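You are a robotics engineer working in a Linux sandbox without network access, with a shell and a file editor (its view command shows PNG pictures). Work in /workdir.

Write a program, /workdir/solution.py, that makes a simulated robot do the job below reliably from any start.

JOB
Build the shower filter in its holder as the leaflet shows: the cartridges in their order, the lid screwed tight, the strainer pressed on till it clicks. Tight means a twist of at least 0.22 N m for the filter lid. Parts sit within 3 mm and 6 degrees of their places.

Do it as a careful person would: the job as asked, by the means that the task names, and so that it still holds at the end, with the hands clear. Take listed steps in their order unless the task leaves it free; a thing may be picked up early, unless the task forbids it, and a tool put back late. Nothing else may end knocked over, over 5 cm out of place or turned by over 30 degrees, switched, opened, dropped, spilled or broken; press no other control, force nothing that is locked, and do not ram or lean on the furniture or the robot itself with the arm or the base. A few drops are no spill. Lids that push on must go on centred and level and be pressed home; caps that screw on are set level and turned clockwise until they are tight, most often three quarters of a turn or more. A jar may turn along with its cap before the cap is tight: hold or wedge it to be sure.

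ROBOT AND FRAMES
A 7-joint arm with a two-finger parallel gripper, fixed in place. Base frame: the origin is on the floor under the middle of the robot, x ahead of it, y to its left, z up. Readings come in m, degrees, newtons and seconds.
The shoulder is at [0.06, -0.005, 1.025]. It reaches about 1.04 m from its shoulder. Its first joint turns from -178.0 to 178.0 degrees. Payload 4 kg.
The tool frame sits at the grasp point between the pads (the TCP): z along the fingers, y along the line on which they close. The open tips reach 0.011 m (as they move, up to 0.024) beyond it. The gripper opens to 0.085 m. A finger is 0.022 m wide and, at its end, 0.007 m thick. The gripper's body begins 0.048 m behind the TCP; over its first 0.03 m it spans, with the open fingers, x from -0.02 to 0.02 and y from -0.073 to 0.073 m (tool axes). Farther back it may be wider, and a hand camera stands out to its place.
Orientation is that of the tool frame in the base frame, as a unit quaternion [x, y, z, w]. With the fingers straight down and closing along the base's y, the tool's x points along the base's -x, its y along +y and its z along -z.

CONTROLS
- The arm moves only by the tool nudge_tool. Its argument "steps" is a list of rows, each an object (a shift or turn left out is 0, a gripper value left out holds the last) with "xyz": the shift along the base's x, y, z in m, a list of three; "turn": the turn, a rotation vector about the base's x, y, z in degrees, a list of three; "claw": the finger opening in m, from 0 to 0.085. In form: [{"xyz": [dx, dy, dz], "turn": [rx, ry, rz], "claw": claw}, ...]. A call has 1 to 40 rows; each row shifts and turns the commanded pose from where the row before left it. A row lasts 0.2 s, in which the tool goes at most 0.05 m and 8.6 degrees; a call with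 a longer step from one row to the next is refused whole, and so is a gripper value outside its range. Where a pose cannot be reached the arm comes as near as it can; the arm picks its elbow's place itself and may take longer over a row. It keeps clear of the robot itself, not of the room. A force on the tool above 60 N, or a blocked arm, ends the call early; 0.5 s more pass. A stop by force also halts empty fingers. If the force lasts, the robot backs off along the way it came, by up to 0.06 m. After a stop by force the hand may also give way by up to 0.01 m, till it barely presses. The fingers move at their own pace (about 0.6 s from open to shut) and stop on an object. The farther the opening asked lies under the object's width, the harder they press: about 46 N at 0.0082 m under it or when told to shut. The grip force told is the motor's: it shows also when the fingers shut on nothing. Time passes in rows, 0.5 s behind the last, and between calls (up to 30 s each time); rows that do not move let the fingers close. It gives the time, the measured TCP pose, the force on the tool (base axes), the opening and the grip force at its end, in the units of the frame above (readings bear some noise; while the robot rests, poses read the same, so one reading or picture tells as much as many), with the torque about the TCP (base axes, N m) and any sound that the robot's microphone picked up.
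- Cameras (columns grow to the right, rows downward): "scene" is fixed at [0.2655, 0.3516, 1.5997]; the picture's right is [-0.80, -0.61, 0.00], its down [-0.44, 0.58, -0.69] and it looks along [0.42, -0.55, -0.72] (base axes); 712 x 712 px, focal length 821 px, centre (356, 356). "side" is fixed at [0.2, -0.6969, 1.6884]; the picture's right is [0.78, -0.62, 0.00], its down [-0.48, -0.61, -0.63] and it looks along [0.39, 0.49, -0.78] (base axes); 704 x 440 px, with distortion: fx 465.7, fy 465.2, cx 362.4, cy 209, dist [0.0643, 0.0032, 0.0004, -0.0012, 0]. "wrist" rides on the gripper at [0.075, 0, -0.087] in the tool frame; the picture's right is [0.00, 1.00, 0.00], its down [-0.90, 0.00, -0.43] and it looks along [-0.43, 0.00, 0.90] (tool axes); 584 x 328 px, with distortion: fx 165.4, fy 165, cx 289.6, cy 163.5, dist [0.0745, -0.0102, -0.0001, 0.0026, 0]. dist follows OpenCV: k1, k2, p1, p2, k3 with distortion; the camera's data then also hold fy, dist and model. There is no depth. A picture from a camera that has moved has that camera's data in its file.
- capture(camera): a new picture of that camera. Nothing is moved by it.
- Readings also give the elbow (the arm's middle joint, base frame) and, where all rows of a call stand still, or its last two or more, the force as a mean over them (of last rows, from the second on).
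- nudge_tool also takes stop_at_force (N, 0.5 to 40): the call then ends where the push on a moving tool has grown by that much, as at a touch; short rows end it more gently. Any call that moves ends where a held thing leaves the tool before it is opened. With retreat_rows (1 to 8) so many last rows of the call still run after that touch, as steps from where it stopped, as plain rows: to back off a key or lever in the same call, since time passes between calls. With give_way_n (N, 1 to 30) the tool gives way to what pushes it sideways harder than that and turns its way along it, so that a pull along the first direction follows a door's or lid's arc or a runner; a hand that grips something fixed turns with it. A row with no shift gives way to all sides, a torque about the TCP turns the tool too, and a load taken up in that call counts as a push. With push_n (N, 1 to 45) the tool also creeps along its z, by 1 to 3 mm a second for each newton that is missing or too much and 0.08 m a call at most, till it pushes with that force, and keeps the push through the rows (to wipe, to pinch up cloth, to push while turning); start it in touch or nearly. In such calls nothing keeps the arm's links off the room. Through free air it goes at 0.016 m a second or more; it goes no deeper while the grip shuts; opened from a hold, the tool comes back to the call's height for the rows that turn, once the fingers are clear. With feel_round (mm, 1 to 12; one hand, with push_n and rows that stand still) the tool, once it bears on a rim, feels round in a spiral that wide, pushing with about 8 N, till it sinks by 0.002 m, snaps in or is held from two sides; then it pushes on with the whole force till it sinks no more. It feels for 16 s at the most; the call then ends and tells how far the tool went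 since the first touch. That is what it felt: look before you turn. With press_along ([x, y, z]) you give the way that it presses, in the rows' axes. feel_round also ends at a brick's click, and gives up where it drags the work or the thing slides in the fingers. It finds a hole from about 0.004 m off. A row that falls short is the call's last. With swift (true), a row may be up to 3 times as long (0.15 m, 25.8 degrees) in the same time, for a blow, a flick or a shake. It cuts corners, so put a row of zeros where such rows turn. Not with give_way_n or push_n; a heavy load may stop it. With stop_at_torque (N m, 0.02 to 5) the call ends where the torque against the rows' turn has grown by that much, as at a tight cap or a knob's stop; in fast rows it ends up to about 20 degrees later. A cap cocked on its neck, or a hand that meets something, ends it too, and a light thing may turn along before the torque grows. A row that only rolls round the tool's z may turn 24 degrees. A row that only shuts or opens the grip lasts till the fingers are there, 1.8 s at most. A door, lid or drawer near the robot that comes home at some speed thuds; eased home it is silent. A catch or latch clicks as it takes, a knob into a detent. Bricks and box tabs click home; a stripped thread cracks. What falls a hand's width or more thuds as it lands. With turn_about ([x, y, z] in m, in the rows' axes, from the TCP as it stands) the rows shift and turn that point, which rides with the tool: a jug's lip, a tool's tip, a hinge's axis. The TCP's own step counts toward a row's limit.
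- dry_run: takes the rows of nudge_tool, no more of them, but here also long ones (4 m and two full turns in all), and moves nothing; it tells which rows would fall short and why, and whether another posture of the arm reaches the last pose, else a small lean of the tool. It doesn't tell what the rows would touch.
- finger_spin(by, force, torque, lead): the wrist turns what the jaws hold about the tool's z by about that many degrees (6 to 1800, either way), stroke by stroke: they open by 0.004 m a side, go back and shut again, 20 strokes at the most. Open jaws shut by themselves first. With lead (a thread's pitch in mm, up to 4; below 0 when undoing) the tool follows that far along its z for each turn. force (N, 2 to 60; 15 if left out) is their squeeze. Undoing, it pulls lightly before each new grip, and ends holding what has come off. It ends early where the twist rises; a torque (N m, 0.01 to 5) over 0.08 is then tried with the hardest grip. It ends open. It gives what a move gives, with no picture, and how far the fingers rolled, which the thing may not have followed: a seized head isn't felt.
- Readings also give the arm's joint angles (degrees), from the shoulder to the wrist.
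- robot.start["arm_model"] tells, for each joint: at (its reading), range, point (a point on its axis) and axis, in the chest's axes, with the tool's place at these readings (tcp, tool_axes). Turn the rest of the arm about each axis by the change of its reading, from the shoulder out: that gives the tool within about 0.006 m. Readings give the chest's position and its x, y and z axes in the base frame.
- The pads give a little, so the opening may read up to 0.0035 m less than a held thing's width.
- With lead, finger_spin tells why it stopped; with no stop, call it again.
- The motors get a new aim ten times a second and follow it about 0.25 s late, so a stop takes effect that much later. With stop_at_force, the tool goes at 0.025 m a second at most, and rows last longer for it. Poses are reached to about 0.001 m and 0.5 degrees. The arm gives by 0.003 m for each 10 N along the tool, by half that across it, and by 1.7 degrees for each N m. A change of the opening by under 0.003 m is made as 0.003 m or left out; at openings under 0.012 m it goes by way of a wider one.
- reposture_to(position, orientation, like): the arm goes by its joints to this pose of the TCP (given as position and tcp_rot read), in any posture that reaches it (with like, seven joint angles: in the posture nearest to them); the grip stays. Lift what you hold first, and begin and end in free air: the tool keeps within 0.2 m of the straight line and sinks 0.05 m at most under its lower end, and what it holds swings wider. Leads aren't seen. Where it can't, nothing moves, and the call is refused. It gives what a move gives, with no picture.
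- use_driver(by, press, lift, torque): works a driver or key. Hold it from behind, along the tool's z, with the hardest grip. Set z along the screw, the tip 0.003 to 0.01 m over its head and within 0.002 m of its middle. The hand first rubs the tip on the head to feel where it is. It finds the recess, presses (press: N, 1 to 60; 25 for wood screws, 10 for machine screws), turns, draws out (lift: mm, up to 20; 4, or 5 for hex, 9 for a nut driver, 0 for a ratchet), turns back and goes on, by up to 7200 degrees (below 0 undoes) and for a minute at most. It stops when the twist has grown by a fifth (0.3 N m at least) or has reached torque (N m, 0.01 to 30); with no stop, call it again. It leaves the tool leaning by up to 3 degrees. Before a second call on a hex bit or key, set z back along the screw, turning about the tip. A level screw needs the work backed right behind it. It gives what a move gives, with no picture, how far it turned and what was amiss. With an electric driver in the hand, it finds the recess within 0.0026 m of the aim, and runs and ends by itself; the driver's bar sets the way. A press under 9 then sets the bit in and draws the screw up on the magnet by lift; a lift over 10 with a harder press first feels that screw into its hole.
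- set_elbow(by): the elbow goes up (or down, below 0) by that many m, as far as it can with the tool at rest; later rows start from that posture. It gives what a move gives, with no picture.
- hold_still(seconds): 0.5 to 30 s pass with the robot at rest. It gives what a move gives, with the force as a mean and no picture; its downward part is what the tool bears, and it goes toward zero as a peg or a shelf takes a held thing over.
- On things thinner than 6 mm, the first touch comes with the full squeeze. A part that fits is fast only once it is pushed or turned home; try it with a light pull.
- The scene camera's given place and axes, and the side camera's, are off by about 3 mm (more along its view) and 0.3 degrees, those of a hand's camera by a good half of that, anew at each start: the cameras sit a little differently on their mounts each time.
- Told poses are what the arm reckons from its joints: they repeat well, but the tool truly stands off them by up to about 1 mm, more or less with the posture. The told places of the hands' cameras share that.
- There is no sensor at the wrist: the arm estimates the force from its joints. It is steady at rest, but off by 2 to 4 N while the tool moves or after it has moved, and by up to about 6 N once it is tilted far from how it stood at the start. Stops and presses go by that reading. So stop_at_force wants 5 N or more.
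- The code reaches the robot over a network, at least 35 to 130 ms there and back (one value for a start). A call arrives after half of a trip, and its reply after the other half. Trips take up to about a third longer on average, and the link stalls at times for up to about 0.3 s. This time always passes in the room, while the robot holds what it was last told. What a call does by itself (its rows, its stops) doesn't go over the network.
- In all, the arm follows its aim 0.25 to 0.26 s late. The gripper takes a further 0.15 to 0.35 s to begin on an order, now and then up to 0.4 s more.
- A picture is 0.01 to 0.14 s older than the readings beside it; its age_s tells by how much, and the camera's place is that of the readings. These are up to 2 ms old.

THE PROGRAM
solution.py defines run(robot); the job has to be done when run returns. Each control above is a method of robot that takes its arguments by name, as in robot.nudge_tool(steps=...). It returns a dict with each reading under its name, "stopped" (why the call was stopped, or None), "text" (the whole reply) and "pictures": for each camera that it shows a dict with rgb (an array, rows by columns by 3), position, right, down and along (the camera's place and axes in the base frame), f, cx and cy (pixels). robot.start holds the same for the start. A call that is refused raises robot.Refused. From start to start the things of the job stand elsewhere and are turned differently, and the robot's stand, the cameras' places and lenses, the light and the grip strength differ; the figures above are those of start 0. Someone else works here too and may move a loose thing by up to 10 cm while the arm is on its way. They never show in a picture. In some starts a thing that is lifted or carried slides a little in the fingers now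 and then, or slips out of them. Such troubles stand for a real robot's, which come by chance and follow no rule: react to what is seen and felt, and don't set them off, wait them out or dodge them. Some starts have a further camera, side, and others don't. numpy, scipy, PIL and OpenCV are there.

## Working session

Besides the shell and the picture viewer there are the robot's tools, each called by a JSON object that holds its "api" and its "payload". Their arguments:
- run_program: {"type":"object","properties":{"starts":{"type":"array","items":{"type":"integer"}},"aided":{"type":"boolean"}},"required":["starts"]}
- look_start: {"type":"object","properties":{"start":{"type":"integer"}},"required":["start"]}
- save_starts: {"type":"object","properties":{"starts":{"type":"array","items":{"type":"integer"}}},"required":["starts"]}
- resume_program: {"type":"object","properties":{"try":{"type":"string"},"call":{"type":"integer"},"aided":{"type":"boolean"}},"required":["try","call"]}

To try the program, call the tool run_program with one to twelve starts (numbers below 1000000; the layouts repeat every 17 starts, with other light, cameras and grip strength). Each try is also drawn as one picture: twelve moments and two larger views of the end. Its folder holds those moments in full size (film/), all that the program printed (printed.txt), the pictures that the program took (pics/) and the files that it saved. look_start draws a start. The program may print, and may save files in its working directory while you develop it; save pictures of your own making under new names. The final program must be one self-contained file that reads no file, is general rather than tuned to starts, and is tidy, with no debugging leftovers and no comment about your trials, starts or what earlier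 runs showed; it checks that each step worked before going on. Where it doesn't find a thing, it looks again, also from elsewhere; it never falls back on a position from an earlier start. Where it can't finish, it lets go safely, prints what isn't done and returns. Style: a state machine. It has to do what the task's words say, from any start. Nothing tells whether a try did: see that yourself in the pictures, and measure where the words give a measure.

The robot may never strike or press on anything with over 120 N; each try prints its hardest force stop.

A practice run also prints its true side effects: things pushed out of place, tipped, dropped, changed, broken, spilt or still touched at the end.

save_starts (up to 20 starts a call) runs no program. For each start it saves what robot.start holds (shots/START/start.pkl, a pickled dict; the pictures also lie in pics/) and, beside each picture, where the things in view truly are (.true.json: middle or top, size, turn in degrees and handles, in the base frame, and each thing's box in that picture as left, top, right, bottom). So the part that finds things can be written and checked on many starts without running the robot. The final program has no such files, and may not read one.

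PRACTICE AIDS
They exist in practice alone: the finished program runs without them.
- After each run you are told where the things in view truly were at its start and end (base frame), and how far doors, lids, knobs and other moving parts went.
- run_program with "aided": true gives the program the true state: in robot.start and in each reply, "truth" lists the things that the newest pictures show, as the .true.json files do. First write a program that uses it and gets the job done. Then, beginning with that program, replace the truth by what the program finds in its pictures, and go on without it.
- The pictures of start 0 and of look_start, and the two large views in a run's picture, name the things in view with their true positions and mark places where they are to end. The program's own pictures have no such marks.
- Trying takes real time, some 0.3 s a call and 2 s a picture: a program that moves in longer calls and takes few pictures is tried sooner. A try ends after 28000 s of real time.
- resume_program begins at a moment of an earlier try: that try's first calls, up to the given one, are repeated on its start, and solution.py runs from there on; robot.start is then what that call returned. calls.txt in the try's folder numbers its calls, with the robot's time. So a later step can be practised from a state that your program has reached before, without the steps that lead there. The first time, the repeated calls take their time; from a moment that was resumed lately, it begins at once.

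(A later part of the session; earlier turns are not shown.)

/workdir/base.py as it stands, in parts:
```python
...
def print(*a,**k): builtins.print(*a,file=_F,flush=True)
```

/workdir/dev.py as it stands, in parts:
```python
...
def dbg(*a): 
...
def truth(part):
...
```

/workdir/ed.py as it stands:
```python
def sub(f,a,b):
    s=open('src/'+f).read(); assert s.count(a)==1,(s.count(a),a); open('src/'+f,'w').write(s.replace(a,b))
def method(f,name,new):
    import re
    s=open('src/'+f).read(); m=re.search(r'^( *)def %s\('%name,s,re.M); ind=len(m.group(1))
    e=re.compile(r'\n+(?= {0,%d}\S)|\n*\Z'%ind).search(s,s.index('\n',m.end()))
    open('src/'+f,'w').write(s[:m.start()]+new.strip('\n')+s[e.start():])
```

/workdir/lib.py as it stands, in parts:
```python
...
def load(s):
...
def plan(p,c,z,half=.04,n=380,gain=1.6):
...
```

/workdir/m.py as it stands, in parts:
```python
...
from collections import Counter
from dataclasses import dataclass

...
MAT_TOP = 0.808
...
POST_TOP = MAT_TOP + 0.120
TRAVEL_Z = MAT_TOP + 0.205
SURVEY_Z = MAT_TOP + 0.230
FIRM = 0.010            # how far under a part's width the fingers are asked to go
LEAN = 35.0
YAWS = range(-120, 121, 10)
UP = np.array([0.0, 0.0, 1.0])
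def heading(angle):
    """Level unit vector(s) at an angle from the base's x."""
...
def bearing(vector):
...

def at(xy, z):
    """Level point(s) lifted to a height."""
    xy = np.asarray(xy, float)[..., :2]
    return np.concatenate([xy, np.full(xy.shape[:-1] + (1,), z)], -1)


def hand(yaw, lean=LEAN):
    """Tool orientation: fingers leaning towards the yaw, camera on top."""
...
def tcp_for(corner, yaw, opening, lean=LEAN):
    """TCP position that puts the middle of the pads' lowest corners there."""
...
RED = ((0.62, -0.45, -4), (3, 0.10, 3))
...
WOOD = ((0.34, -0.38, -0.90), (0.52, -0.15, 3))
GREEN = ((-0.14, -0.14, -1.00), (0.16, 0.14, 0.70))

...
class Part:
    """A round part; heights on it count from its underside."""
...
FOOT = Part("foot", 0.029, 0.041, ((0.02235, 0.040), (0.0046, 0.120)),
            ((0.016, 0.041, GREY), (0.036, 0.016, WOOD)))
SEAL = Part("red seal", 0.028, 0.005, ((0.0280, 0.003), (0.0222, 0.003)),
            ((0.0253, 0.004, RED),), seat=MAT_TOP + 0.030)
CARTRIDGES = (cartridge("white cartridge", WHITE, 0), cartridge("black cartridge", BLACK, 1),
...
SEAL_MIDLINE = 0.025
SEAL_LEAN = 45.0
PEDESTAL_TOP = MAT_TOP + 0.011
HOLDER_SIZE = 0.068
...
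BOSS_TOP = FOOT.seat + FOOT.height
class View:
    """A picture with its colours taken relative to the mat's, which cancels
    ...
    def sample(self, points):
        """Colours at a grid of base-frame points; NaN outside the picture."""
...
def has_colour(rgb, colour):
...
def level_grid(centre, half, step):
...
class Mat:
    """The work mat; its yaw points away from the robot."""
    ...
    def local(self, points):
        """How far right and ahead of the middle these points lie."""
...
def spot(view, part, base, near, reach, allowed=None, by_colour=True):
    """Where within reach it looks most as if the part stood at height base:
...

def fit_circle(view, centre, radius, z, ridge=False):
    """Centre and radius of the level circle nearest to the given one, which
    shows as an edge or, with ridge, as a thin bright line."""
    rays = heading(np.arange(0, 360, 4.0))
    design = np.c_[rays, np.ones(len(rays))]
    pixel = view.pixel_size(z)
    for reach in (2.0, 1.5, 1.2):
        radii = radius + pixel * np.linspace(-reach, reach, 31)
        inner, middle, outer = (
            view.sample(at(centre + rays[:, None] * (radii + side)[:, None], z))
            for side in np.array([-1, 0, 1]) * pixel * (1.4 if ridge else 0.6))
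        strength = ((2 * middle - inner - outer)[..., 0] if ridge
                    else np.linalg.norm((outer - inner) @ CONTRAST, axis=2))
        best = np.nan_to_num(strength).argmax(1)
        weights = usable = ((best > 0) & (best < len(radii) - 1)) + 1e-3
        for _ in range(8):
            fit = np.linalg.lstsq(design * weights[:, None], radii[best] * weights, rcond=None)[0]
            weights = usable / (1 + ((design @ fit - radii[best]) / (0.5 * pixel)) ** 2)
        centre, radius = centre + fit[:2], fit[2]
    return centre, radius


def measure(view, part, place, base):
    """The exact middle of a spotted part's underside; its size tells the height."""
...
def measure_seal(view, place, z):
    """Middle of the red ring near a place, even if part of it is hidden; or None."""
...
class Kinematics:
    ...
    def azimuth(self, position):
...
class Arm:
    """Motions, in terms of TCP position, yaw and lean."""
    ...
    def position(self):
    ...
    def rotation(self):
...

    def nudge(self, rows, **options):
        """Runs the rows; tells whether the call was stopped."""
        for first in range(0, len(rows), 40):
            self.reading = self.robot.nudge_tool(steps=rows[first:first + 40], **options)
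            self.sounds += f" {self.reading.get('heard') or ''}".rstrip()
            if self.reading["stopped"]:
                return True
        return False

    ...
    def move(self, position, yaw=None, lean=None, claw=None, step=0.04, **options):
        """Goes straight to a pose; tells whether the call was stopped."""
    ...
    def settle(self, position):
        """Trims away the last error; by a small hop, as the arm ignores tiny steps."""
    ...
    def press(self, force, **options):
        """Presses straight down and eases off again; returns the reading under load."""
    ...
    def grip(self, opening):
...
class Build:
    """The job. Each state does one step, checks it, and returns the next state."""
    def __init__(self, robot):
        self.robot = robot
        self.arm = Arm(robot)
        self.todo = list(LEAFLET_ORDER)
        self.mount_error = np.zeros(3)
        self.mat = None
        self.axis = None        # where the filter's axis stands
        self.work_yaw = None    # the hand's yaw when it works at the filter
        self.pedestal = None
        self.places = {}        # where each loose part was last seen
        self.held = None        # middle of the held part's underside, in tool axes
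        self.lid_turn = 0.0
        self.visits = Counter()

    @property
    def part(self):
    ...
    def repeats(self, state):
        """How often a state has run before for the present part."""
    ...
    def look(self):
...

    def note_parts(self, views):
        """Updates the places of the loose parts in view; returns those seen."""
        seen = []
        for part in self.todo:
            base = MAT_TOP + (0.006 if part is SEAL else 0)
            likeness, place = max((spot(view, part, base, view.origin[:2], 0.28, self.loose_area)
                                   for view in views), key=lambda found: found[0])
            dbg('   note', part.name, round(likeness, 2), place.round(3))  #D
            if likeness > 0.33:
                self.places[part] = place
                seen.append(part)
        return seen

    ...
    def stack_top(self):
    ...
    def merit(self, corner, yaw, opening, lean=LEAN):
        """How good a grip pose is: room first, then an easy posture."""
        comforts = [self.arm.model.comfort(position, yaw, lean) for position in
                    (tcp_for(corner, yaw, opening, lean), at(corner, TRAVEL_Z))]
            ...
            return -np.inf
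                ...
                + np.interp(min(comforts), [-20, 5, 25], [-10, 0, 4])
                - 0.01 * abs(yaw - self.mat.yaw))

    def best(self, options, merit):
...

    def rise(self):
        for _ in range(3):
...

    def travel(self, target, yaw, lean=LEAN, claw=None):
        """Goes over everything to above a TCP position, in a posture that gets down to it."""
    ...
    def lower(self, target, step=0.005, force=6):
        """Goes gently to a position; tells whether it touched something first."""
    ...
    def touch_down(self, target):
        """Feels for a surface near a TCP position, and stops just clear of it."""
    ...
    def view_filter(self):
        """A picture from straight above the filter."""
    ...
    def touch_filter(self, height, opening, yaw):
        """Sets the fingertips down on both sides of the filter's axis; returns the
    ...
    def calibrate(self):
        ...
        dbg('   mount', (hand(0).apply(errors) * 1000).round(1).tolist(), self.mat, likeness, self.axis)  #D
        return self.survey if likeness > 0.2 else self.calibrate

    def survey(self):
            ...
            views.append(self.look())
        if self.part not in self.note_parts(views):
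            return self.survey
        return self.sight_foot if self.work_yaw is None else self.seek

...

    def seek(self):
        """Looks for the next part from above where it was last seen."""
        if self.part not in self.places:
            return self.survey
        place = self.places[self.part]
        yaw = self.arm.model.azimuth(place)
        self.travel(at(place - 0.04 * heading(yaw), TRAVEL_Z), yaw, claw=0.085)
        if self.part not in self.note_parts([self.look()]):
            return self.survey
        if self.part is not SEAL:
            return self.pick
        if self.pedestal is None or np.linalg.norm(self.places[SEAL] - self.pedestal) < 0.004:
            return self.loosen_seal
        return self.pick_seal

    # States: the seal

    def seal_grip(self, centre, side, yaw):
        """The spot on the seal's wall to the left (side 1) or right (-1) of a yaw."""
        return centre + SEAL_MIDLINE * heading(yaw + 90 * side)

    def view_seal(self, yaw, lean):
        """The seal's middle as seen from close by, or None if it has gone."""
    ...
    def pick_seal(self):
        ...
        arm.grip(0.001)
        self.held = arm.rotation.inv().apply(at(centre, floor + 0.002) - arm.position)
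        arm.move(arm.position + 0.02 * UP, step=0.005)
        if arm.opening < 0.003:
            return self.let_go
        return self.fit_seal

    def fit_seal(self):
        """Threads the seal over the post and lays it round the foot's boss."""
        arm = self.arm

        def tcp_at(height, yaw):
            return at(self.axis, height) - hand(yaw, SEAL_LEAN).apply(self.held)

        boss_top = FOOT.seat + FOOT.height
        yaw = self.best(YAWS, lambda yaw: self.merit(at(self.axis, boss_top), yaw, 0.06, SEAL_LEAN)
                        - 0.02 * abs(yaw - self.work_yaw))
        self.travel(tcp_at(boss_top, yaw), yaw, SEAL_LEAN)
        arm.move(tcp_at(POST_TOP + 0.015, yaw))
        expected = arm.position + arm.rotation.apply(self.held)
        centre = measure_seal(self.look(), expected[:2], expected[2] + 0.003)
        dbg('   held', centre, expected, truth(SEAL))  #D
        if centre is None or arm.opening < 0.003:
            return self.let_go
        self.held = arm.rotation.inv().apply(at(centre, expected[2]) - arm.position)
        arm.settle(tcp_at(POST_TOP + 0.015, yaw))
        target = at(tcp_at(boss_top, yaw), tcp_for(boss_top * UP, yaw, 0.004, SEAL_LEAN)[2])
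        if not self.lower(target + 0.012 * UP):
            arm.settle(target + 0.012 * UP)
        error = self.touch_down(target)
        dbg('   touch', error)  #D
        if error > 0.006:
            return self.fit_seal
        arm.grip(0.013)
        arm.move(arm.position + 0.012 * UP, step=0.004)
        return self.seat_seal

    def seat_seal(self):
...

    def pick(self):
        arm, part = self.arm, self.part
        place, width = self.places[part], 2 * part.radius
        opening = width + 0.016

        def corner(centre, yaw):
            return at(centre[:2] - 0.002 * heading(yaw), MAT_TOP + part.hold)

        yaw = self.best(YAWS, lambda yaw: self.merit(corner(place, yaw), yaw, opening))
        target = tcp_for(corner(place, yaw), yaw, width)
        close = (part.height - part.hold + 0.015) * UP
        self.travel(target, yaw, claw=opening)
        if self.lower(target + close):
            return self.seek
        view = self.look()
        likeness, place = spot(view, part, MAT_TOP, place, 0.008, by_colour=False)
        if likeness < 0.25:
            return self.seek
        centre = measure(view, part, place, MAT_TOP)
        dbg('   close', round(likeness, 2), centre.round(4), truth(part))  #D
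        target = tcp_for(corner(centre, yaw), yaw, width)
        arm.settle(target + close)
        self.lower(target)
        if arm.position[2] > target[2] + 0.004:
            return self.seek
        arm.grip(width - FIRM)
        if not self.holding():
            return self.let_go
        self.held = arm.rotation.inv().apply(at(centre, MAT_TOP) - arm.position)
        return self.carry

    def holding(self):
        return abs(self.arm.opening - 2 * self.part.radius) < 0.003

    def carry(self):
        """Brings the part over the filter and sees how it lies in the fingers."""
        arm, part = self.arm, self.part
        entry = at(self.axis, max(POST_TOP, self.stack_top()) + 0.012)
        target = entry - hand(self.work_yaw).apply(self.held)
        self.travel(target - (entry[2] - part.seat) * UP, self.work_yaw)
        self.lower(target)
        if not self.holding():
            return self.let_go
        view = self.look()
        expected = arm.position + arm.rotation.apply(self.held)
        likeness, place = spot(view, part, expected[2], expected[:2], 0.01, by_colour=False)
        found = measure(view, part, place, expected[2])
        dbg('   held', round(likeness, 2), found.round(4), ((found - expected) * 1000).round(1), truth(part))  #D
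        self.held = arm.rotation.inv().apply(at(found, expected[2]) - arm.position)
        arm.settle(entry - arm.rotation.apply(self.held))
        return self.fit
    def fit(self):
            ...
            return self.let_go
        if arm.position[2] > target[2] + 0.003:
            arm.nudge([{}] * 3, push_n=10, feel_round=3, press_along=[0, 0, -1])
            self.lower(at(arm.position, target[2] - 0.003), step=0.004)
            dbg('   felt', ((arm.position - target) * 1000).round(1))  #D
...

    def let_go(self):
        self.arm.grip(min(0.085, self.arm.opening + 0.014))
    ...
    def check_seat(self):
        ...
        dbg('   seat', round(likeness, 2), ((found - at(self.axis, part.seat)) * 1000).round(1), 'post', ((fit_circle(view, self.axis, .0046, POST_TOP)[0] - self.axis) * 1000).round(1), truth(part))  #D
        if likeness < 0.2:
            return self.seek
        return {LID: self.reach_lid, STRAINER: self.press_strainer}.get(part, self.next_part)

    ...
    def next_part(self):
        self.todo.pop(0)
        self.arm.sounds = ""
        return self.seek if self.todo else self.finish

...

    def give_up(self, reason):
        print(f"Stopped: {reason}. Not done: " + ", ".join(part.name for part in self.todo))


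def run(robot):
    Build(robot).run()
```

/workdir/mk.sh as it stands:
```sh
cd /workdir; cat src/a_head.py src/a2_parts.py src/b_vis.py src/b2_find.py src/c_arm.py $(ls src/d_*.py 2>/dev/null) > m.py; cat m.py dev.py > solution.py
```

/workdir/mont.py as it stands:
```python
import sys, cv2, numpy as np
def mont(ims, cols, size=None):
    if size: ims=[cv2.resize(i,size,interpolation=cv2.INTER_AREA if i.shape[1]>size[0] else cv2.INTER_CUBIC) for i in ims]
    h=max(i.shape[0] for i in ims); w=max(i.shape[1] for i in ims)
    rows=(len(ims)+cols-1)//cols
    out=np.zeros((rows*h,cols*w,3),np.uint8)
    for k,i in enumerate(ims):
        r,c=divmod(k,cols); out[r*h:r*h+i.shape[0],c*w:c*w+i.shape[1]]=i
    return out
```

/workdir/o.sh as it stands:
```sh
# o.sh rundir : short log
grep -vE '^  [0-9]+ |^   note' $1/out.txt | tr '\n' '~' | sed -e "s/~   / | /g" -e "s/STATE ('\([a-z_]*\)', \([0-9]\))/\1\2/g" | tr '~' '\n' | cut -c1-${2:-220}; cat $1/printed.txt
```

{"api": "resume_program", "payload": {"try": "023_start1", "call": 73, "aided": true}}

```text
start 1: the program ran to its end; ended at 111 s after 10 calls; force stops 0; side effects: sf seal is still touched; picture: runs/027_start1/film.png
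truly, at the start (base frame, m): red seal middle [0.686, 0.02, 0.819], turned -96.0 degrees; white filter cartridge middle [0.569, -0.192, 0.818], turned -14.0 degrees; black filter cartridge middle [0.579, 0.064, 0.818], turned -27.0 degrees; orange filter cartridge middle [0.517, -0.101, 0.818], turned 168.0 degrees; clear sleeve middle [0.699, 0.162, 0.844], turned 22.0 degrees; filter lid middle [0.613, -0.416, 0.825], turned 163.0 degrees; blue strainer middle [0.547, -0.272, 0.816], turned 94.0 degrees; filter foot middle [0.631, -0.126, 0.868], turned -96.0 degrees; filter work board middle [0.616, -0.124, 0.812], turned -96.0 degrees; dabber dish middle [0.764, -0.425, 0.89], slid to -0.0 (shut 0.0, open 0.004); polish remover dabber middle [0.764, -0.425, 0.841], turned -96.0 degrees
truly, at the end (base frame, m): red seal middle [0.681, 0.027, 0.845], turned -96.0 degrees; white filter cartridge middle [0.569, -0.192, 0.818], turned -14.0 degrees; black filter cartridge middle [0.579, 0.064, 0.818], turned -27.0 degrees; orange filter cartridge middle [0.517, -0.101, 0.818], turned 168.0 degrees; clear sleeve middle [0.699, 0.162, 0.844], turned 22.0 degrees; filter lid middle [0.613, -0.416, 0.825], turned 163.0 degrees; blue strainer middle [0.547, -0.272, 0.816], turned 94.0 degrees; filter foot middle [0.631, -0.126, 0.868], turned -96.0 degrees; filter work board middle [0.616, -0.124, 0.812], turned -96.0 degrees; spare toothbrush head middle [0.808, 0.128, 0.838], turned -96.0 degrees; spare toothbrush head middle [0.811, 0.158, 0.838], turned -96.0 degrees; filter leaflet middle [0.834, -0.146, 0.933], turned -96.0 degrees; tweezers middle [0.828, 0.232, 0.803], turned -16.0 degrees; eyelash curler middle [0.891, 0.21, 0.803], turned 2.0 degrees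; nail care drawer middle [0.714, -0.234, 0.659], slid to 0.0 (shut 0.0, open 0.425); roller set lid middle [1.028, -0.029, 0.89], turned to -0.0 degrees (shut 0.0, open 92.0)
truly, parts that move: dabber dish slides from 0 (shut) to 4 (open) mm: -0 at the start, -0 to -0 on the way, -0 at the end; nail care drawer slides from 0 (shut) to 425 (open) mm: 0 at the start, 0 to 0 on the way, 0 at the end; roller set lid turns from 0 (shut) to 92 (open) degrees: -0 at the start, -0 to -0 on the way, -0 at the end; sanitizer start button slides from 0 (shut) to 2 (open) mm: -0 at the start, -0 to -0 on the way, -0 at the end; makeup drawer slides from 0 (shut) to 425 (open) mm: 0 at the start, 0 to 0 on the way, 0 at the end
```

```bash
cd /workdir && grep '^X' runs/027*/out.txt; python3 -c "
from lib import *
L=pickle.load(open(glob.glob('runs/027*/log.pkl')[0],'rb'))
cv2.imwrite('v.png',np.hstack([plan(L[i][1],[.688,.015],.842,.05,380) for i in (0,2,4)]))"
```

```text
X 92.8 0.0045 TRUE [0.681, 0.027] z0.841 tilt 3 yaw -95.0 [0.681, 0.027, 0.845] [0.841, 0.849]
X 96.5 0.0045 TRUE [0.681, 0.027] z0.841 tilt 3 yaw -95.0 [0.681, 0.027, 0.845] [0.841, 0.849]
X 100.2 0.0045 TRUE [0.681, 0.027] z0.841 tilt 3 yaw -96.0 [0.681, 0.027, 0.845] [0.841, 0.849]
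X 103.9 0.0045 TRUE [0.681, 0.027] z0.841 tilt 3 yaw -96.0 [0.681, 0.027, 0.845] [0.841, 0.849]
X 107.5 0.0045 TRUE [0.681, 0.027] z0.841 tilt 3 yaw -96.0 [0.681, 0.027, 0.845] [0.841, 0.849]
```

View /workdir/v.png

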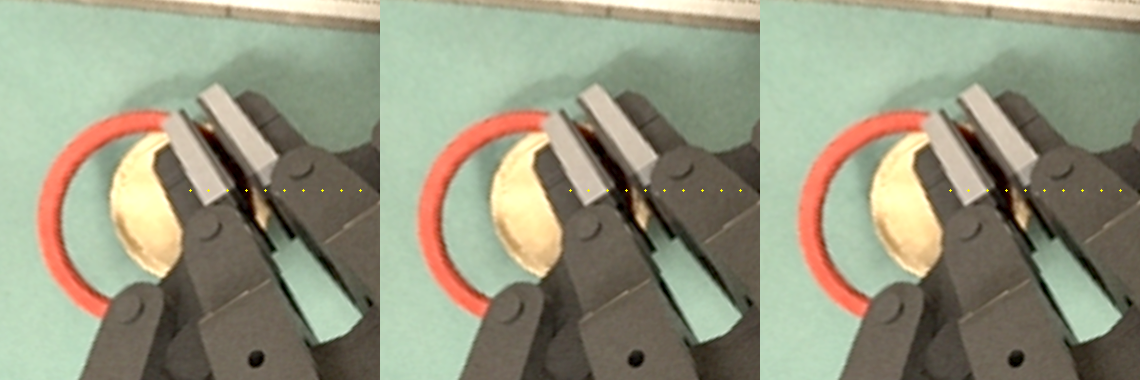

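```bash
cd /workdir && grep -n "def " src/d_job.py | cut -c1-90 | paste - - | column -t -s$'\t' | cut -c1-170; cat > c10.py <<'EOF'
from lib import *
import m,sys
np.set_printoptions(precision=3,suppress=True,linewidth=200)
for d in sorted(glob.glob('runs/02[35]_*')):
    L=pickle.load(open(d+'/log.pkl','rb'))
    V=[m.View(p) for who,p in L if who.startswith('survey')][:3]
    T=[p for who,p in L if who.startswith('survey')][2]['truth']; c=np.array(T['red seal']['centre'][:2]); f=np.array(T['filter foot']['centre'][:2])
    b=T['filter work board']; mat=m.Mat(np.array(b['centre'][:2]),b['yaw']+90)
    P=m.Part('p',.022,.011,((.0218,.011),),((.012,.011,m.WOOD),))
    al=lambda g:(np.abs(mat.local(g))<m.MAT_SIZE/2+.02).all(-1)&(np.linalg.norm(g-f,axis=-1)>.045)
    r=[m.spot(v,P,m.MAT_TOP,v.origin[:2],.28,al) for v in V]
    out=['%.2f %.0f'%(l,1000*np.linalg.norm(x-c)) for l,x in r]
    V2=[m.View(p) for who,p in L if who.startswith('check_seat')][:2]
    out2=['%.2f %.0f'%(l,1000*np.linalg.norm(x-c)) for l,x in [m.spot(v,P,m.MAT_TOP,v.origin[:2],.28,al) for v in V2]]
    tones=[np.median(np.log(v.sample(m.at(c+.012*m.heading(np.arange(0,360,10.))[None],.819))[0])@m.TONES,0) for v in V[1:]]
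    print(d[5:],out,out2,*tones)
EOF
python3 c10.py
```

```text
023_start0 ['0.16 600', '0.81 6', '0.80 2'] ['0.13 166', '0.13 25'] [ 0.415 -0.248  0.41 ] [ 0.411 -0.254  0.415]
023_start1 ['0.28 453', '0.72 1', '0.69 5'] [] [ 0.4   -0.245  0.433] [ 0.406 -0.253  0.412]
023_start2 ['0.31 366', '0.76 3', '0.75 1'] ['0.55 4', '0.53 4'] [ 0.403 -0.243  0.425] [ 0.408 -0.262  0.401]
023_start3 ['0.29 434', '0.75 3', '0.78 1'] ['0.56 0', '0.57 1'] [ 0.401 -0.243  0.43 ] [ 0.405 -0.252  0.401]
025_start0 ['0.17 621', '0.79 4', '0.80 1'] ['0.56 6', '0.57 6'] [ 0.41  -0.253  0.423] [ 0.41  -0.258  0.408]
025_start3 ['0.25 435', '0.76 2', '0.77 1'] ['0.56 2', '0.57 1'] [ 0.4   -0.245  0.425] [ 0.403 -0.249  0.407]
025_start4 ['0.18 490', '0.70 0', '0.73 2'] ['0.51 2', '0.54 1'] [ 0.4   -0.25   0.476] [ 0.407 -0.257  0.415]
025_start5 ['0.38 392', '0.76 3', '0.76 2'] ['0.57 2', '0.56 3'] [ 0.405 -0.24   0.408] [ 0.404 -0.256  0.401]
025_start6 ['0.38 272', '0.74 2', '0.77 0'] [] [ 0.406 -0.252  0.392] [ 0.408 -0.258  0.392]
025_start7 ['0.27 525', '0.64 2', '0.68 3'] [] [ 0.412 -0.246  0.421] [ 0.414 -0.25   0.401]
025_start8 ['0.35 400', '0.70 1', '0.71 4'] ['0.53 2', '0.54 2'] [ 0.406 -0.257  0.444] [ 0.409 -0.26   0.421]
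025_start9 ['0.41 293', '0.75 4', '0.76 4'] ['0.57 3', '0.56 5'] [ 0.408 -0.233  0.436] [ 0.41  -0.236  0.42 ]bash: column: command not found
```

```bash
cd /workdir && cat > e1.py <<'EOF'
from ed import *
J='d_job.py'
sub('a2_parts.py','GREEN = (','PALE_WOOD = ((0.34, -0.38, -0.20), (0.52, -0.15, 3))\nGREEN = (')
sub('a2_parts.py','SEAL = Part(','''PEDESTAL = Part("seal's pedestal", 0.025, 0.011, ((0.0218, 0.011),), ((0.012, 0.011, PALE_WOOD),))
SEAL = Part(''')
sub('a2_parts.py','''SEAL = Part("red seal", 0.028, 0.005, ((0.0280, 0.003), (0.0222, 0.003)),
            ((0.0253, 0.004, RED),), seat=MAT_TOP + 0.030)''','''SEAL = Part("red seal", 0.028, 0.005, (), (), seat=MAT_TOP + 0.030)''')
sub('a2_parts.py','PEDESTAL_TOP = MAT_TOP + 0.011','PEDESTAL_TOP = MAT_TOP + PEDESTAL.height')
sub('a_head.py','''def at(xy, z):''','''def apart(first, second):
    """Level distance between two points."""
    return float(np.linalg.norm(first[:2] - second[:2]))


def at(xy, z):''')
sub('b2_find.py','''def fit_circle(''','''def spot_seal(view, near, reach, allowed):
    """Like spot, for the seal, which is told by its red alone as it may lie askew."""
    step = 0.0015
    grid = level_grid(near, reach + 0.03, step)
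    red = np.float32(has_colour(view.sample(at(grid, PEDESTAL_TOP)), RED))
    ticks = np.arange(-28, 29) * step
    radii = np.hypot(ticks[:, None], ticks)
    kernel = np.interp(radii, [0.013, 0.018, 0.025, 0.031, 0.036, 0.042], [-2, 0.7, 1, 0.7, -1, 0])
    ring_area = 2 * np.pi * SEAL_MIDLINE * SEAL.height
    likeness = cv2.filter2D(red, -1, kernel * step ** 2 / ring_area) * allowed(grid)
    return likeness.max(), grid.reshape(-1, 2)[likeness.argmax()]


def fit_circle(''')
method(J,'note_parts','''
    def search(self, views, part):
        """The best likeness and place of a thing on the mat in any of these views."""
        finds = [spot_seal(view, view.origin[:2], 0.28, self.on_mat) if part is SEAL else
                 spot(view, part, MAT_TOP, view.origin[:2], 0.28, self.loose_area)
                 for view in views]
        return max(finds, key=lambda find: find[0])

    def note_parts(self, views):
        """Updates the places of the loose parts in view; returns those seen."""
        seen = []
        for part in self.todo:
            likeness, place = self.search(views, part)
            dbg('   note', part.name, round(likeness, 2), place.round(3))  #D
            if likeness > 0.33:
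                self.places[part] = place
                seen.append(part)
        return seen
''')
sub(J,'''        self.held = None        # middle of the held part's underside, in tool axes
''','''        self.held = None        # middle of the held part's underside, in tool axes
        self.size_error = 0.0   # by how much its size in the picture overstates its height
        self.grasp = None       # yaw and lean with which it was taken
        self.blocked = []       # yaws at which the hand met something on its way to the part
''')
sub(J,'''    def rise(self):''','''    def filter_yaw(self, height, opening, lean=LEAN, swing=0):
        """A yaw with room to work at the filter, near the one that it was sighted with."""
        return self.best(YAWS, lambda yaw: self.merit(at(self.axis, height), yaw, opening, lean)
                         - 0.1 * abs(yaw - self.work_yaw - swing))

    def rise(self):''')
sub(J,'''        if self.part not in self.note_parts(views):
            return self.survey
''','''        if self.pedestal is None:
            self.pedestal = self.search(views, PEDESTAL)[1]
        if self.part not in self.note_parts(views):
            return self.check_seat if self.repeats("carry") >= 0 else self.survey
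''')
method(J,'seek','''
    def seek(self):
        """Looks for the next part from above where it was last seen."""
        if self.part not in self.places:
            return self.survey
        last = self.places[self.part]
        yaw = self.arm.model.azimuth(last)
        self.travel(at(last - 0.05 * heading(yaw), TRAVEL_Z), yaw, claw=0.085)
        if self.part not in self.note_parts([self.look()]):
            return self.survey
        place = self.places[self.part]
        if apart(place, last) > 0.03:
            return self.seek
        if self.part is not SEAL:
            return self.pick
        if apart(place, self.axis) < SEAL_MIDLINE:
            return self.seat_seal
        untouched = self.repeats("loosen_seal") < 0
        if apart(place, self.pedestal) < (0.012 if untouched else 0.004):
            return self.loosen_seal
        return self.pick_seal
''')
sub(J,'''        self.held = arm.rotation.inv().apply(at(centre, floor + 0.002) - arm.position)
''','''        self.grasp = yaw, SEAL_LEAN
        self.held = arm.to_tool(at(centre, floor + 0.002))
''')
sub('c_arm.py','''    def nudge(self''','''    def to_tool(self, point):
        return self.rotation.inv().apply(point - self.position)

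    def to_base(self, point):
        return self.position + self.rotation.apply(point)

    def nudge(self''')
method(J,'fit_seal','''
    def fit_seal(self):
        """Threads the seal over the post and lays it round the foot's boss."""
        arm = self.arm
        yaw = self.filter_yaw(BOSS_TOP, 0.06, SEAL_LEAN)

        def tcp_at(height):
            return at(self.axis, height) - hand(yaw, SEAL_LEAN).apply(self.held)

        self.travel(tcp_at(BOSS_TOP), yaw, SEAL_LEAN)
        arm.move(tcp_at(POST_TOP + 0.015))
        expected = arm.to_base(self.held)
        centre = measure_seal(self.look(), expected[:2], expected[2] + 0.003)
        dbg('   held', centre, expected, truth(SEAL))  #D
        if centre is None or not self.holding():
            return self.put_back
        self.held = arm.to_tool(at(centre, expected[2]))
        arm.settle(tcp_at(POST_TOP + 0.015))
        target = at(tcp_at(BOSS_TOP), tcp_for(BOSS_TOP * UP, yaw, 0.004, SEAL_LEAN)[2])
        if not self.lower(target + 0.012 * UP):
            arm.settle(target + 0.012 * UP)
        error = self.touch_down(target)
        dbg('   touch', error)  #D
        if error > 0.02:
            return self.put_back if self.repeats("fit_seal") % 2 else self.fit_seal
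        arm.grip(0.013)
        self.held = None
        arm.move(arm.position + 0.012 * UP, step=0.004)
        return self.seat_seal
''')
method(J,'seat_seal','''
    def seal_offset(self):
        """How far the seal's middle is from the filter's axis; inf if it isn't there."""
        centre = measure_seal(self.view_filter(), self.axis, BOSS_TOP - 0.004)
        dbg('   laid', centre, self.axis, truth(SEAL))  #D
        if centre is None:
            return np.inf
        self.places[SEAL] = centre
        return apart(centre, self.axis)

    def centre_seal(self):
        """Draws a seal that hangs askew onto the boss, with a finger on each side of the post."""
        arm, opening = self.arm, 0.017
        way = self.axis - self.places[SEAL]
        yaw = self.best(YAWS, lambda yaw: self.merit(at(self.axis, BOSS_TOP), yaw, opening, SEAL_LEAN)
                        - 0.3 * abs((yaw - bearing(way) + 90) % 180 - 90))
        along = heading(yaw) * np.sign(heading(yaw) @ way)

        def fingers_at(distance, height=0.001):
            corner = at(self.axis + distance * along, BOSS_TOP + height)
            return tcp_for(corner, yaw, opening, SEAL_LEAN)

        start = -0.7 * along @ way
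        self.travel(fingers_at(start), yaw, SEAL_LEAN, claw=0.03)
        self.lower(fingers_at(start, 0.025))
        arm.settle(fingers_at(start, 0.025))
        arm.grip(opening)
        self.lower(fingers_at(start), step=0.003)
        self.lower(fingers_at(0.012), step=0.002)
        dbg('   drawn', (arm.position - fingers_at(0.012)) * 1000, arm.reading['force'])  #D
        arm.move(fingers_at(0.006, 0.015), step=0.003)
        return self.seat_seal

    def seat_seal(self):
        """Presses the seal flush with the boss, where it can't escape, then down to the flange."""
        arm = self.arm
        offset = self.seal_offset()
        if offset > 0.004:
            return self.centre_seal if offset < 0.02 else self.survey
        swing = (0, -40, 40)[(self.repeats("check_seal") + 1) % 3]
        yaw = self.filter_yaw(SEAL.seat, 0.06, swing=swing)
        t0 = \\  #D
        self.touch_filter(BOSS_TOP, 0.040, yaw)
        l0 = \\  #D
        arm.press(22)
        dbg('   flush', round(l0['position'][2] - t0[2], 4), l0['force'], l0['gripper_width'])  #D
        target = self.touch_filter(SEAL.seat + SEAL.height, 0.0475, yaw)
        for force in (22, 36):
            proud = arm.press(force)["position"][2] - target[2]
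            dbg('   pressed', force, round(proud, 4), arm.opening)  #D
            if proud < 0.001:
                break
        arm.grip(0.062)
        self.pressed_home = proud < 0.001
        return self.check_seal

    def check_seal(self):
        home = self.pressed_home and self.seal_offset() < 0.003
        return self.next_part if home else self.seat_seal
'''.replace(' = \\  #D\n        ',' = #D>\n        ').replace('#D>\n        ','') )
method(J,'pick','''
    def pick(self):
        arm, part = self.arm, self.part
        place, width = self.places[part], 2 * part.radius
        opening = width + 0.014

        def corner(centre, yaw):
            return at(centre[:2] - 0.002 * heading(yaw), MAT_TOP + part.hold)

        def merit(grasp):
            yaw, lean = grasp
            shunned = sum(abs(yaw - other) < 15 for other in self.blocked)
            return self.merit(corner(place, yaw), yaw, opening, lean) - 4 * shunned

        yaw, lean = self.grasp = self.best(GRASPS, merit)
        target = tcp_for(corner(place, yaw), yaw, width, lean)
        close = (part.height - part.hold + 0.015) * UP
        self.travel(target, yaw, lean, claw=opening)
        if self.lower(target + close):
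            self.blocked.append(yaw)
            return self.seek
        view = self.look()
        likeness, place = spot(view, part, MAT_TOP, place, 0.008, by_colour=False)
        if likeness < 0.25:
            return self.seek
        centre = measure(view, part, place, MAT_TOP)
        dbg('   close', round(likeness, 2), centre.round(4), truth(part))  #D
        target = tcp_for(corner(centre, yaw), yaw, width, lean)
        arm.settle(target + close)
        self.lower(target)
        if arm.position[2] > target[2] + 0.004:
            self.blocked.append(yaw)
            return self.seek
        arm.grip(width - FIRM)
        self.held = arm.to_tool(at(centre, MAT_TOP))
        seen = self.see_held()
        if seen is None:
            return self.let_go
        self.size_error = seen[2] - MAT_TOP
        return self.carry
''')
method(J,'holding','''
    def holding(self):
        width = SEAL.height if self.part is SEAL else 2 * self.part.radius
        return -0.0035 < self.arm.opening - width < 0.003

    def see_held(self):
        """Where the held part's underside shows between the fingers, or None."""
        if not self.holding():
            return None
        view, expected = self.look(), self.arm.to_base(self.held)
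        likeness, place = spot(view, self.part, expected[2], expected[:2], 0.01, by_colour=False)
        dbg('   held', round(likeness, 2), ((measure(view, self.part, place, expected[2]) - expected) * 1000).round(1), truth(self.part))  #D
        return measure(view, self.part, place, expected[2]) if likeness > 0.2 else None
''')
method(J,'carry','''
    def carry(self):
        """Brings the part over the filter and sees how it lies in the fingers."""
        arm, part = self.arm, self.part
        yaw = self.filter_yaw(part.seat + part.hold, arm.opening + 0.014, arm.lean)
        entry = at(self.axis, max(POST_TOP, self.stack_top()) + 0.012)
        target = entry - hand(yaw, arm.lean).apply(self.held)
        self.travel(target - (entry[2] - part.seat) * UP, yaw, arm.lean)
        self.lower(target)
        seen = self.see_held()
        if seen is None:
            return self.put_back
        self.held = arm.to_tool(seen - self.size_error * UP)
        arm.settle(entry - arm.rotation.apply(self.held))
        return self.fit
''')
sub(J,'''        if arm.position[2] > target[2] + 0.003:
            return self.carry
''','''        if arm.position[2] > target[2] + 0.003:
            return self.put_back if self.repeats("fit") % 2 else self.carry
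''')
sub(J,'''    def let_go(self):''','''    def put_back(self):
        """Sets the held part down where it was taken from."""
        if self.holding():
            target = at(self.places[self.part], MAT_TOP) - hand(*self.grasp).apply(self.held)
            self.travel(target, *self.grasp)
            self.lower(target)
        return self.let_go

    def let_go(self):''')
sub(J,'''        if likeness < 0.2:
            return self.seek
''','''        if likeness < 0.2 or apart(found, self.axis) > 0.0035 or found[2] > part.seat + 0.008:
            return self.seek
''')
method(J,'finish','''
    def withdraw(self):
        self.travel(at(self.mat.place(0, -0.14), SURVEY_Z), self.mat.yaw)

    def finish(self):
        self.withdraw()
        print("The shower filter is built.")
''')
method(J,'give_up','''
    def give_up(self, reason):
        """Sets down what is held, takes the hand away and tells what is left."""
        steps = [] if self.held is None else [self.put_back, self.let_go]
        for step in steps + [self.withdraw] if self.axis is not None else ():
            with suppress(Stuck, self.robot.Refused):
                step()
        left = ", ".join(part.name for part in self.todo) or "taking the hand away"
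        print(f"Stopped: {reason}. Not done: {left}.")
''')
sub('a_head.py','from dataclasses','from contextlib import suppress\nfrom dataclasses')
sub('a_head.py','UP = np','GRASPS = [(yaw, lean) for yaw in YAWS for lean in (LEAN, 50.0)]\nUP = np')
sub(J,'''- 0.01 * abs(yaw - self.mat.yaw))''','''- 0.01 * abs(yaw - self.mat.yaw) - 0.15 * (lean - LEAN))''')
sub(J,'''        self.arm.sounds = ""
''','''        self.blocked.clear()
        self.arm.sounds = ""
''')
sub(J,'''        self.lid_turn = 0.0
''','''        self.pressed_home = False
        self.lid_turn = 0.0
''')
EOF
python3 e1.py; sh mk.sh; grep -n "t0 =\|l0 =" m.py; cat > c11.py <<'EOF'
from lib import *
import m,sys
tr=[];fa=[]
for d in sorted(glob.glob('runs/02[35]_*')):
    L=pickle.load(open(d+'/log.pkl','rb'))
    for i,(who,p) in enumerate(L):
        if not who.startswith(('survey','seek')) or 'red seal' not in p['truth']: continue
        T=p['truth']; b=T['filter work board']; mat=m.Mat(np.array(b['centre'][:2]),b['yaw']+90); c=np.array(T['red seal']['centre'])
        on=lambda g:(np.abs(mat.local(g))<m.MAT_SIZE/2+.02).all(-1)
        v=m.View(p); l,x=m.spot_seal(v,v.origin[:2],.28,on)
        l2,x2=m.spot_seal(v,v.origin[:2],.28,lambda g:on(g)&(np.linalg.norm(g-c[:2],axis=-1)>.09))
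        fa.append((round(float(l2),2),d[5:],i,mat.local(x2).round(2).tolist()))
        if (c[2]<.83 or T['red seal']['tilt']>20) and m.apart(c,v.origin)<.25: tr.append((round(float(l),2),round(1000*m.apart(x,c)),round(m.apart(c,v.origin),2),T['red seal']['tilt']))
print(sorted(fa)[-6:]); print(sorted(tr)[:12],sorted(tr)[-4:]); print([t for t in tr if t[2]<.08])
EOF
python3 c11.py
```

```text
903:        t0 = self.touch_filter(BOSS_TOP, 0.040, yaw)
904:        l0 = arm.press(22)
[(0.18, '025_start7', 18, [0.08, 0.13]), (0.19, '025_start7', 4, [0.07, 0.13]), (0.2, '025_start7', 15, [0.07, 0.13]), (0.2, '025_start7', 16, [0.08, 0.13]), (0.22, '023_start1', 28, [0.07, 0.14]), (0.26, '023_start1', 4, [0.07, 0.14])]
[(0.43, 17, 0.16, 34), (0.66, 26, 0.22, 34), (0.67, 26, 0.22, 34), (0.7, 21, 0.17, 34), (0.7, 28, 0.22, 34), (0.72, 21, 0.17, 34), (0.72, 21, 0.17, 34), (0.81, 11, 0.15, 34), (0.82, 11, 0.15, 34), (0.83, 10, 0.15, 34), (0.84, 14, 0.12, 34), (1.13, 0, 0.24, 0)] [(1.34, 3, 0.03, 0), (1.35, 1, 0.03, 0), (1.35, 2, 0.03, 0), (1.36, 3, 0.03, 0)]
[(1.35, 1, 0.03, 0), (1.29, 1, 0.02, 0), (1.2, 2, 0.05, 34), (1.15, 3, 0.05, 34), (1.19, 3, 0.05, 34), (1.29, 1, 0.03, 0), (1.36, 3, 0.03, 0), (1.35, 2, 0.03, 0), (1.34, 3, 0.03, 0), (1.31, 1, 0.02, 0), (1.25, 1, 0.03, 0), (1.25, 2, 0.03, 0), (1.26, 2, 0.03, 0), (1.3, 3, 0.03, 0), (1.26, 5, 0.03, 0)]
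```

```bash
cd /workdir && python3 - <<'EOF'
from ed import *
sub('b2_find.py','ring_area = 2 * np.pi * SEAL_MIDLINE * SEAL.height','ring_area = 2 * np.pi * SEAL_MIDLINE * 0.008')
EOF
sh mk.sh; cat > xr.py <<'EOF'
def run(robot):
    robot.start=dict(robot.start); robot.start['pictures']={c:robot.capture(camera=c)['pictures'][c] for c in ('scene','wrist')}
    B=Build(robot); np_=B.next_part
    def next_part(): return None
    B.next_part=next_part
    B.run()
EOF
cat m.py xr.py dev.py > solution.py; grep -A3 "STATE ('let_go" runs/023_start1/out.txt | cut -c1-100
```

```text
STATE ('let_go', 7)
  79 let_go/grip t 100.4 [0.6343, -0.1513, 0.9663] F [-0.3, -0.2, 2.6] M [-0.02, 0.26, 0.08] w 0.014
STATE ('seek', 7)
  80 seek/travel/rise/move t 102.2 [0.6341, -0.1513, 1.0127] F [2.8, -0.8, 2.5] M [0.02, 0.45, 0.36]
```

{"api": "resume_program", "payload": {"try": "023_start1", "call": 80, "aided": true}}

```text
start 1: the program ran to its end; ended at 142 s after 69 calls; force stops 0; side effects: none; picture: runs/028_start1/film.png
truly, at the start (base frame, m): red seal middle [0.686, 0.02, 0.819], turned -96.0 degrees; white filter cartridge middle [0.569, -0.192, 0.818], turned -14.0 degrees; black filter cartridge middle [0.579, 0.064, 0.818], turned -27.0 degrees; orange filter cartridge middle [0.517, -0.101, 0.818], turned 168.0 degrees; clear sleeve middle [0.699, 0.162, 0.844], turned 22.0 degrees; filter lid middle [0.613, -0.416, 0.825], turned 163.0 degrees; blue strainer middle [0.547, -0.272, 0.816], turned 94.0 degrees; filter foot middle [0.631, -0.126, 0.868], turned -96.0 degrees; filter work board middle [0.616, -0.124, 0.812], turned -96.0 degrees; dabber dish middle [0.764, -0.425, 0.89], slid to -0.0 (shut 0.0, open 0.004); polish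 remover dabber middle [0.764, -0.425, 0.841], turned -96.0 degrees
truly, at the end (base frame, m): red seal middle [0.635, -0.137, 0.845], turned -101.0 degrees; white filter cartridge middle [0.569, -0.192, 0.818], turned -14.0 degrees; black filter cartridge middle [0.579, 0.064, 0.818], turned -27.0 degrees; orange filter cartridge middle [0.517, -0.101, 0.818], turned 168.0 degrees; clear sleeve middle [0.699, 0.162, 0.844], turned 22.0 degrees; filter lid middle [0.613, -0.416, 0.825], turned 163.0 degrees; blue strainer middle [0.547, -0.272, 0.816], turned 94.0 degrees; filter foot middle [0.631, -0.126, 0.868], turned -96.0 degrees; filter work board middle [0.616, -0.124, 0.812], turned -96.0 degrees; filter leaflet middle [0.834, -0.146, 0.933], turned -96.0 degrees
truly, parts that move: dabber dish slides from 0 (shut) to 4 (open) mm: -0 at the start, -0 to -0 on the way, -0 at the end; nail care drawer slides from 0 (shut) to 425 (open) mm: 0 at the start, 0 to 0 on the way, 0 at the end; roller set lid turns from 0 (shut) to 92 (open) degrees: -0 at the start, -0 to -0 on the way, -0 at the end; wax warmer lid turns from 0 (shut) to 100 (open) degrees: -0 at the start, -0 to -0 on the way, -0 at the end
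Stopped: the step 'calibrate' keeps failing. Not done: red seal, white cartridge, black cartridge, orange cartridge, clear sleeve, lid, blue strainer.
```

```bash
cd /workdir && sh o.sh runs/028_start1 300
```

```text
find_workplace7
calibrate7 | mount [[0.9, 1.4, -0.8], [0.5, 0.9, -0.4], [1.0, 1.2, -0.2]] Mat(centre=array([ 0.6171, -0.1215]), yaw=-5.76513671875) 0.1861296 [ 0.6313 -0.1249]
calibrate7 | mount [[-0.4, -0.1, -0.6], [0.0, 0.2, -0.2], [0.5, -0.5, 0.5]] Mat(centre=array([ 0.6166, -0.1211]), yaw=-5.740608215332031) 0.19276832 [ 0.6313 -0.1252]
calibrate7 | mount [[-0.1, 0.3, -0.2], [0.6, 0.2, -0.1], [0.2, -0.2, 0.4]] Mat(centre=array([ 0.6171, -0.1212]), yaw=-5.76263427734375) 0.18596923 [ 0.6317 -0.1254]
calibrate7 | mount [[-0.2, 0.0, -0.2], [-0.4, -0.1, -0.0], [0.1, -0.3, -0.2]] Mat(centre=array([ 0.6168, -0.1217]), yaw=-5.8489227294921875) 0.17717388 [ 0.632  -0.1252]
calibrate7 | mount [[-0.3, 0.1, 0.2], [0.1, -0.2, 0.1], [0.3, -0.1, 0.7]] Mat(centre=array([ 0.6169, -0.1215]), yaw=-5.785560607910156) 0.19138569 [ 0.6315 -0.1257]
calibrate7 | mount [[0.1, -0.0, -0.4], [-0.0, -0.0, -0.1], [0.1, -0.1, -0.0]] Mat(centre=array([ 0.6166, -0.1215]), yaw=-5.779487609863281) 0.17040616 [ 0.6305 -0.1251]
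calibrate7 | mount [[-0.5, 0.0, -0.2], [0.4, -0.1, -0.6], [-0.2, 0.0, 0.2]] Mat(centre=array([ 0.6166, -0.1218]), yaw=-5.796974182128906) 0.1822278 [ 0.6317 -0.1256]
calibrate7 | mount [[-0.1, 0.1, -0.4], [-0.2, 0.2, -0.3], [0.2, 0.0, 0.2]] Mat(centre=array([ 0.6165, -0.1214]), yaw=-5.782386779785156) 0.16744733 [ 0.631  -0.1256]
Stopped: the step 'calibrate' keeps failing. Not done: red seal, white cartridge, black cartridge, orange cartridge, clear sleeve, lid, blue strainer.
```

```bash
cd /workdir && python3 - <<'EOF'
from ed import *
sub('d_job.py','self.survey if likeness > 0.2 else self.calibrate','self.survey if likeness > 0.1 else self.calibrate')
EOF
sh mk.sh; cat m.py xr.py dev.py > solution.py
```

```text
(no output)
```

{"api": "resume_program", "payload": {"try": "023_start1", "call": 80, "aided": true}}

```text
start 1: the program ran to its end; ended at 189 s after 67 calls; force stops 0; side effects: none; picture: runs/029_start1/film.png
truly, at the start (base frame, m): red seal middle [0.686, 0.02, 0.819], turned -96.0 degrees; white filter cartridge middle [0.569, -0.192, 0.818], turned -14.0 degrees; black filter cartridge middle [0.579, 0.064, 0.818], turned -27.0 degrees; orange filter cartridge middle [0.517, -0.101, 0.818], turned 168.0 degrees; clear sleeve middle [0.699, 0.162, 0.844], turned 22.0 degrees; filter lid middle [0.613, -0.416, 0.825], turned 163.0 degrees; blue strainer middle [0.547, -0.272, 0.816], turned 94.0 degrees; filter foot middle [0.631, -0.126, 0.868], turned -96.0 degrees; filter work board middle [0.616, -0.124, 0.812], turned -96.0 degrees; dabber dish middle [0.764, -0.425, 0.89], slid to -0.0 (shut 0.0, open 0.004); polish remover dabber middle [0.764, -0.425, 0.841], turned -96.0 degrees
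truly, at the end (base frame, m): red seal middle [0.632, -0.127, 0.843], turned -99.0 degrees; white filter cartridge middle [0.57, -0.192, 0.818], turned -14.0 degrees; black filter cartridge middle [0.579, 0.064, 0.818], turned -27.0 degrees; orange filter cartridge middle [0.517, -0.101, 0.818], turned 168.0 degrees; clear sleeve middle [0.699, 0.162, 0.844], turned 22.0 degrees; filter lid middle [0.613, -0.416, 0.825], turned 163.0 degrees; blue strainer middle [0.547, -0.272, 0.816], turned 94.0 degrees; filter foot middle [0.631, -0.126, 0.868], turned -96.0 degrees; filter work board middle [0.616, -0.124, 0.812], turned -96.0 degrees; filter leaflet middle [0.834, -0.146, 0.933], turned -96.0 degrees; dabber dish middle [0.764, -0.425, 0.89], slid to -0.0 (shut 0.0, open 0.004); spare toothbrush head middle [0.808, 0.128, 0.838], turned -96.0 degrees; nail care drawer middle [0.714, -0.234, 0.659], slid to 0.0 (shut 0.0, open 0.425); polish remover dabber middle [0.764, -0.425, 0.841], turned -96.0 degrees; spare toothbrush head middle [0.811, 0.158, 0.838], turned -96.0 degrees; roller set lid middle [1.028, -0.029, 0.89], turned to -0.0 degrees (shut 0.0, open 92.0)
truly, parts that move: dabber dish slides from 0 (shut) to 4 (open) mm: -0 at the start, -0 to -0 on the way, -0 at the end; nail care drawer slides from 0 (shut) to 425 (open) mm: 0 at the start, 0 to 0 on the way, 0 at the end; wax warmer lid turns from 0 (shut) to 100 (open) degrees: -0 at the start, -0 to -0 on the way, -0 at the end; roller set lid turns from 0 (shut) to 92 (open) degrees: -0 at the start, -0 to -0 on the way, -0 at the end
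```

```bash
cd /workdir && sh o.sh runs/029_start1 300 | head -24
```

```text
find_workplace7
calibrate7 | mount [[0.6, 0.9, -0.5], [1.0, 1.2, -0.6], [1.0, 0.6, -0.3]] Mat(centre=array([ 0.6166, -0.1217]), yaw=-5.8489227294921875) 0.16555516 [ 0.6312 -0.1248]
survey7
sight_foot7 | plan 30 16.6 | foot 0.3749357 [ 0.6301 -0.1254  0.8065]
seek7
seat_seal7 | laid [ 0.6331 -0.1338] [ 0.6301 -0.1254] TRUE [0.635, -0.137] z0.822 tilt 34 yaw -101.0
centre_seal7 | plan -70 14.8 | drawn [ 0.4587 -0.6349  0.1538] [-2.1, -0.2, 1.4]
seat_seal7 | laid [ 0.6305 -0.1264] [ 0.6301 -0.1254] TRUE [0.632, -0.127] z0.836 tilt 12 yaw -99.0 | plan 30 16.6 | flush -0.0037 [-2.0, -0.6, 21.4] 0.0415 | pressed 22 -0.0021 0.048
check_seal7 | laid [ 0.6308 -0.1266] [ 0.6301 -0.1254] TRUE [0.632, -0.127] z0.837 tilt 5 yaw -99.0
next_part7
```

```bash
cd /workdir && grep -E "seat_seal/(press|touch_filter|grip)" runs/029_start1/out.txt | sed -e 's/ M \[[^]]*\]//' -e 's/J \[[^]]*\]//' -e 's/seat_seal.//' | cut -c1-130; tail -22 runs/029_start1/calls.txt | head -3
cat > x.py <<'EOF'
_p=Arm.press
def press(self,force,**o):
    self.robot.capture(camera='wrist'); dbg('X before',truth(SEAL),SPY.T['red seal']['foot_top_z'],truth(FOOT))
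    self.nudge([{}] * 10, push_n=force, press_along=[0, 0, -1]); l=self.reading
    self.robot.capture(camera='wrist'); dbg('X loaded',truth(SEAL),SPY.T['red seal']['foot_top_z'],truth(FOOT))
    self.nudge([{}] * 6, push_n=3, press_along=[0, 0, -1])
    return l
Arm.press=press
EOF
cat m.py xr.py x.py dev.py > solution.py
```

```text
  49 touch_filter/move t 159.6 [0.6264, -0.1284, 0.9869] F [0.5, 1.1, 2.3] w 0.0747 0.1  
  50 touch_filter/grip t 160.8 [0.6265, -0.1282, 0.9858] F [0.7, 0.2, 2.7] w 0.04 0.0  
  51 touch_filter/lower/move t 165.3 [0.6266, -0.1273, 0.8902] F [1.8, 0.8, 2.4] w 0.04 0.1  
  52 touch_filter/lower/move t 167.6 [0.6266, -0.1271, 0.8751] F [1.9, -0.3, 1.8] w 0.04 0.1  stopped in row 7: the force on the t
  53 press t 170.2 [0.6275, -0.128, 0.8705] F [-2.0, -0.6, 21.4] w 0.0415 4.8  
  54 press t 172.0 [0.6265, -0.1285, 0.8715] F [3.1, 0.2, 4.0] w 0.04 0.4  
  55 touch_filter/move t 172.9 [0.6278, -0.1267, 0.8966] F [0.2, 1.5, 2.1] w 0.04 0.0  
  56 touch_filter/grip t 173.9 [0.6278, -0.1267, 0.8966] F [0.2, 1.5, 2.1] w 0.048 0.0  
  57 touch_filter/lower/move t 175.1 [0.6267, -0.1274, 0.8833] F [0.9, 0.9, 4.0] w 0.048 0.1  
  58 touch_filter/settle t 176.0 [0.627, -0.1274, 0.883] F [1.1, 0.5, 2.9] w 0.048 0.0  
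  59 touch_filter/lower/move t 178.5 [0.6269, -0.126, 0.8681] F [0.8, 1.1, 1.9] w 0.048 0.2  stopped in row 7: the force on the to
  60 press t 181.7 [0.6279, -0.1264, 0.8651] F [-5.9, 0.7, 18.5] w 0.0488 11.6  
  61 press t 183.3 [0.6268, -0.1269, 0.8658] F [-0.7, 0.4, 4.7] w 0.048 2.5  stopped in row 6: the held thing left the tool; the c
  62 grip t 184.9 [0.6266, -0.1269, 0.866] F [1.1, -0.5, -0.1] w 0.062 0.0  
126 157.9 s nudge_tool
127 158.7 s nudge_tool
128 158.8 s capture
```

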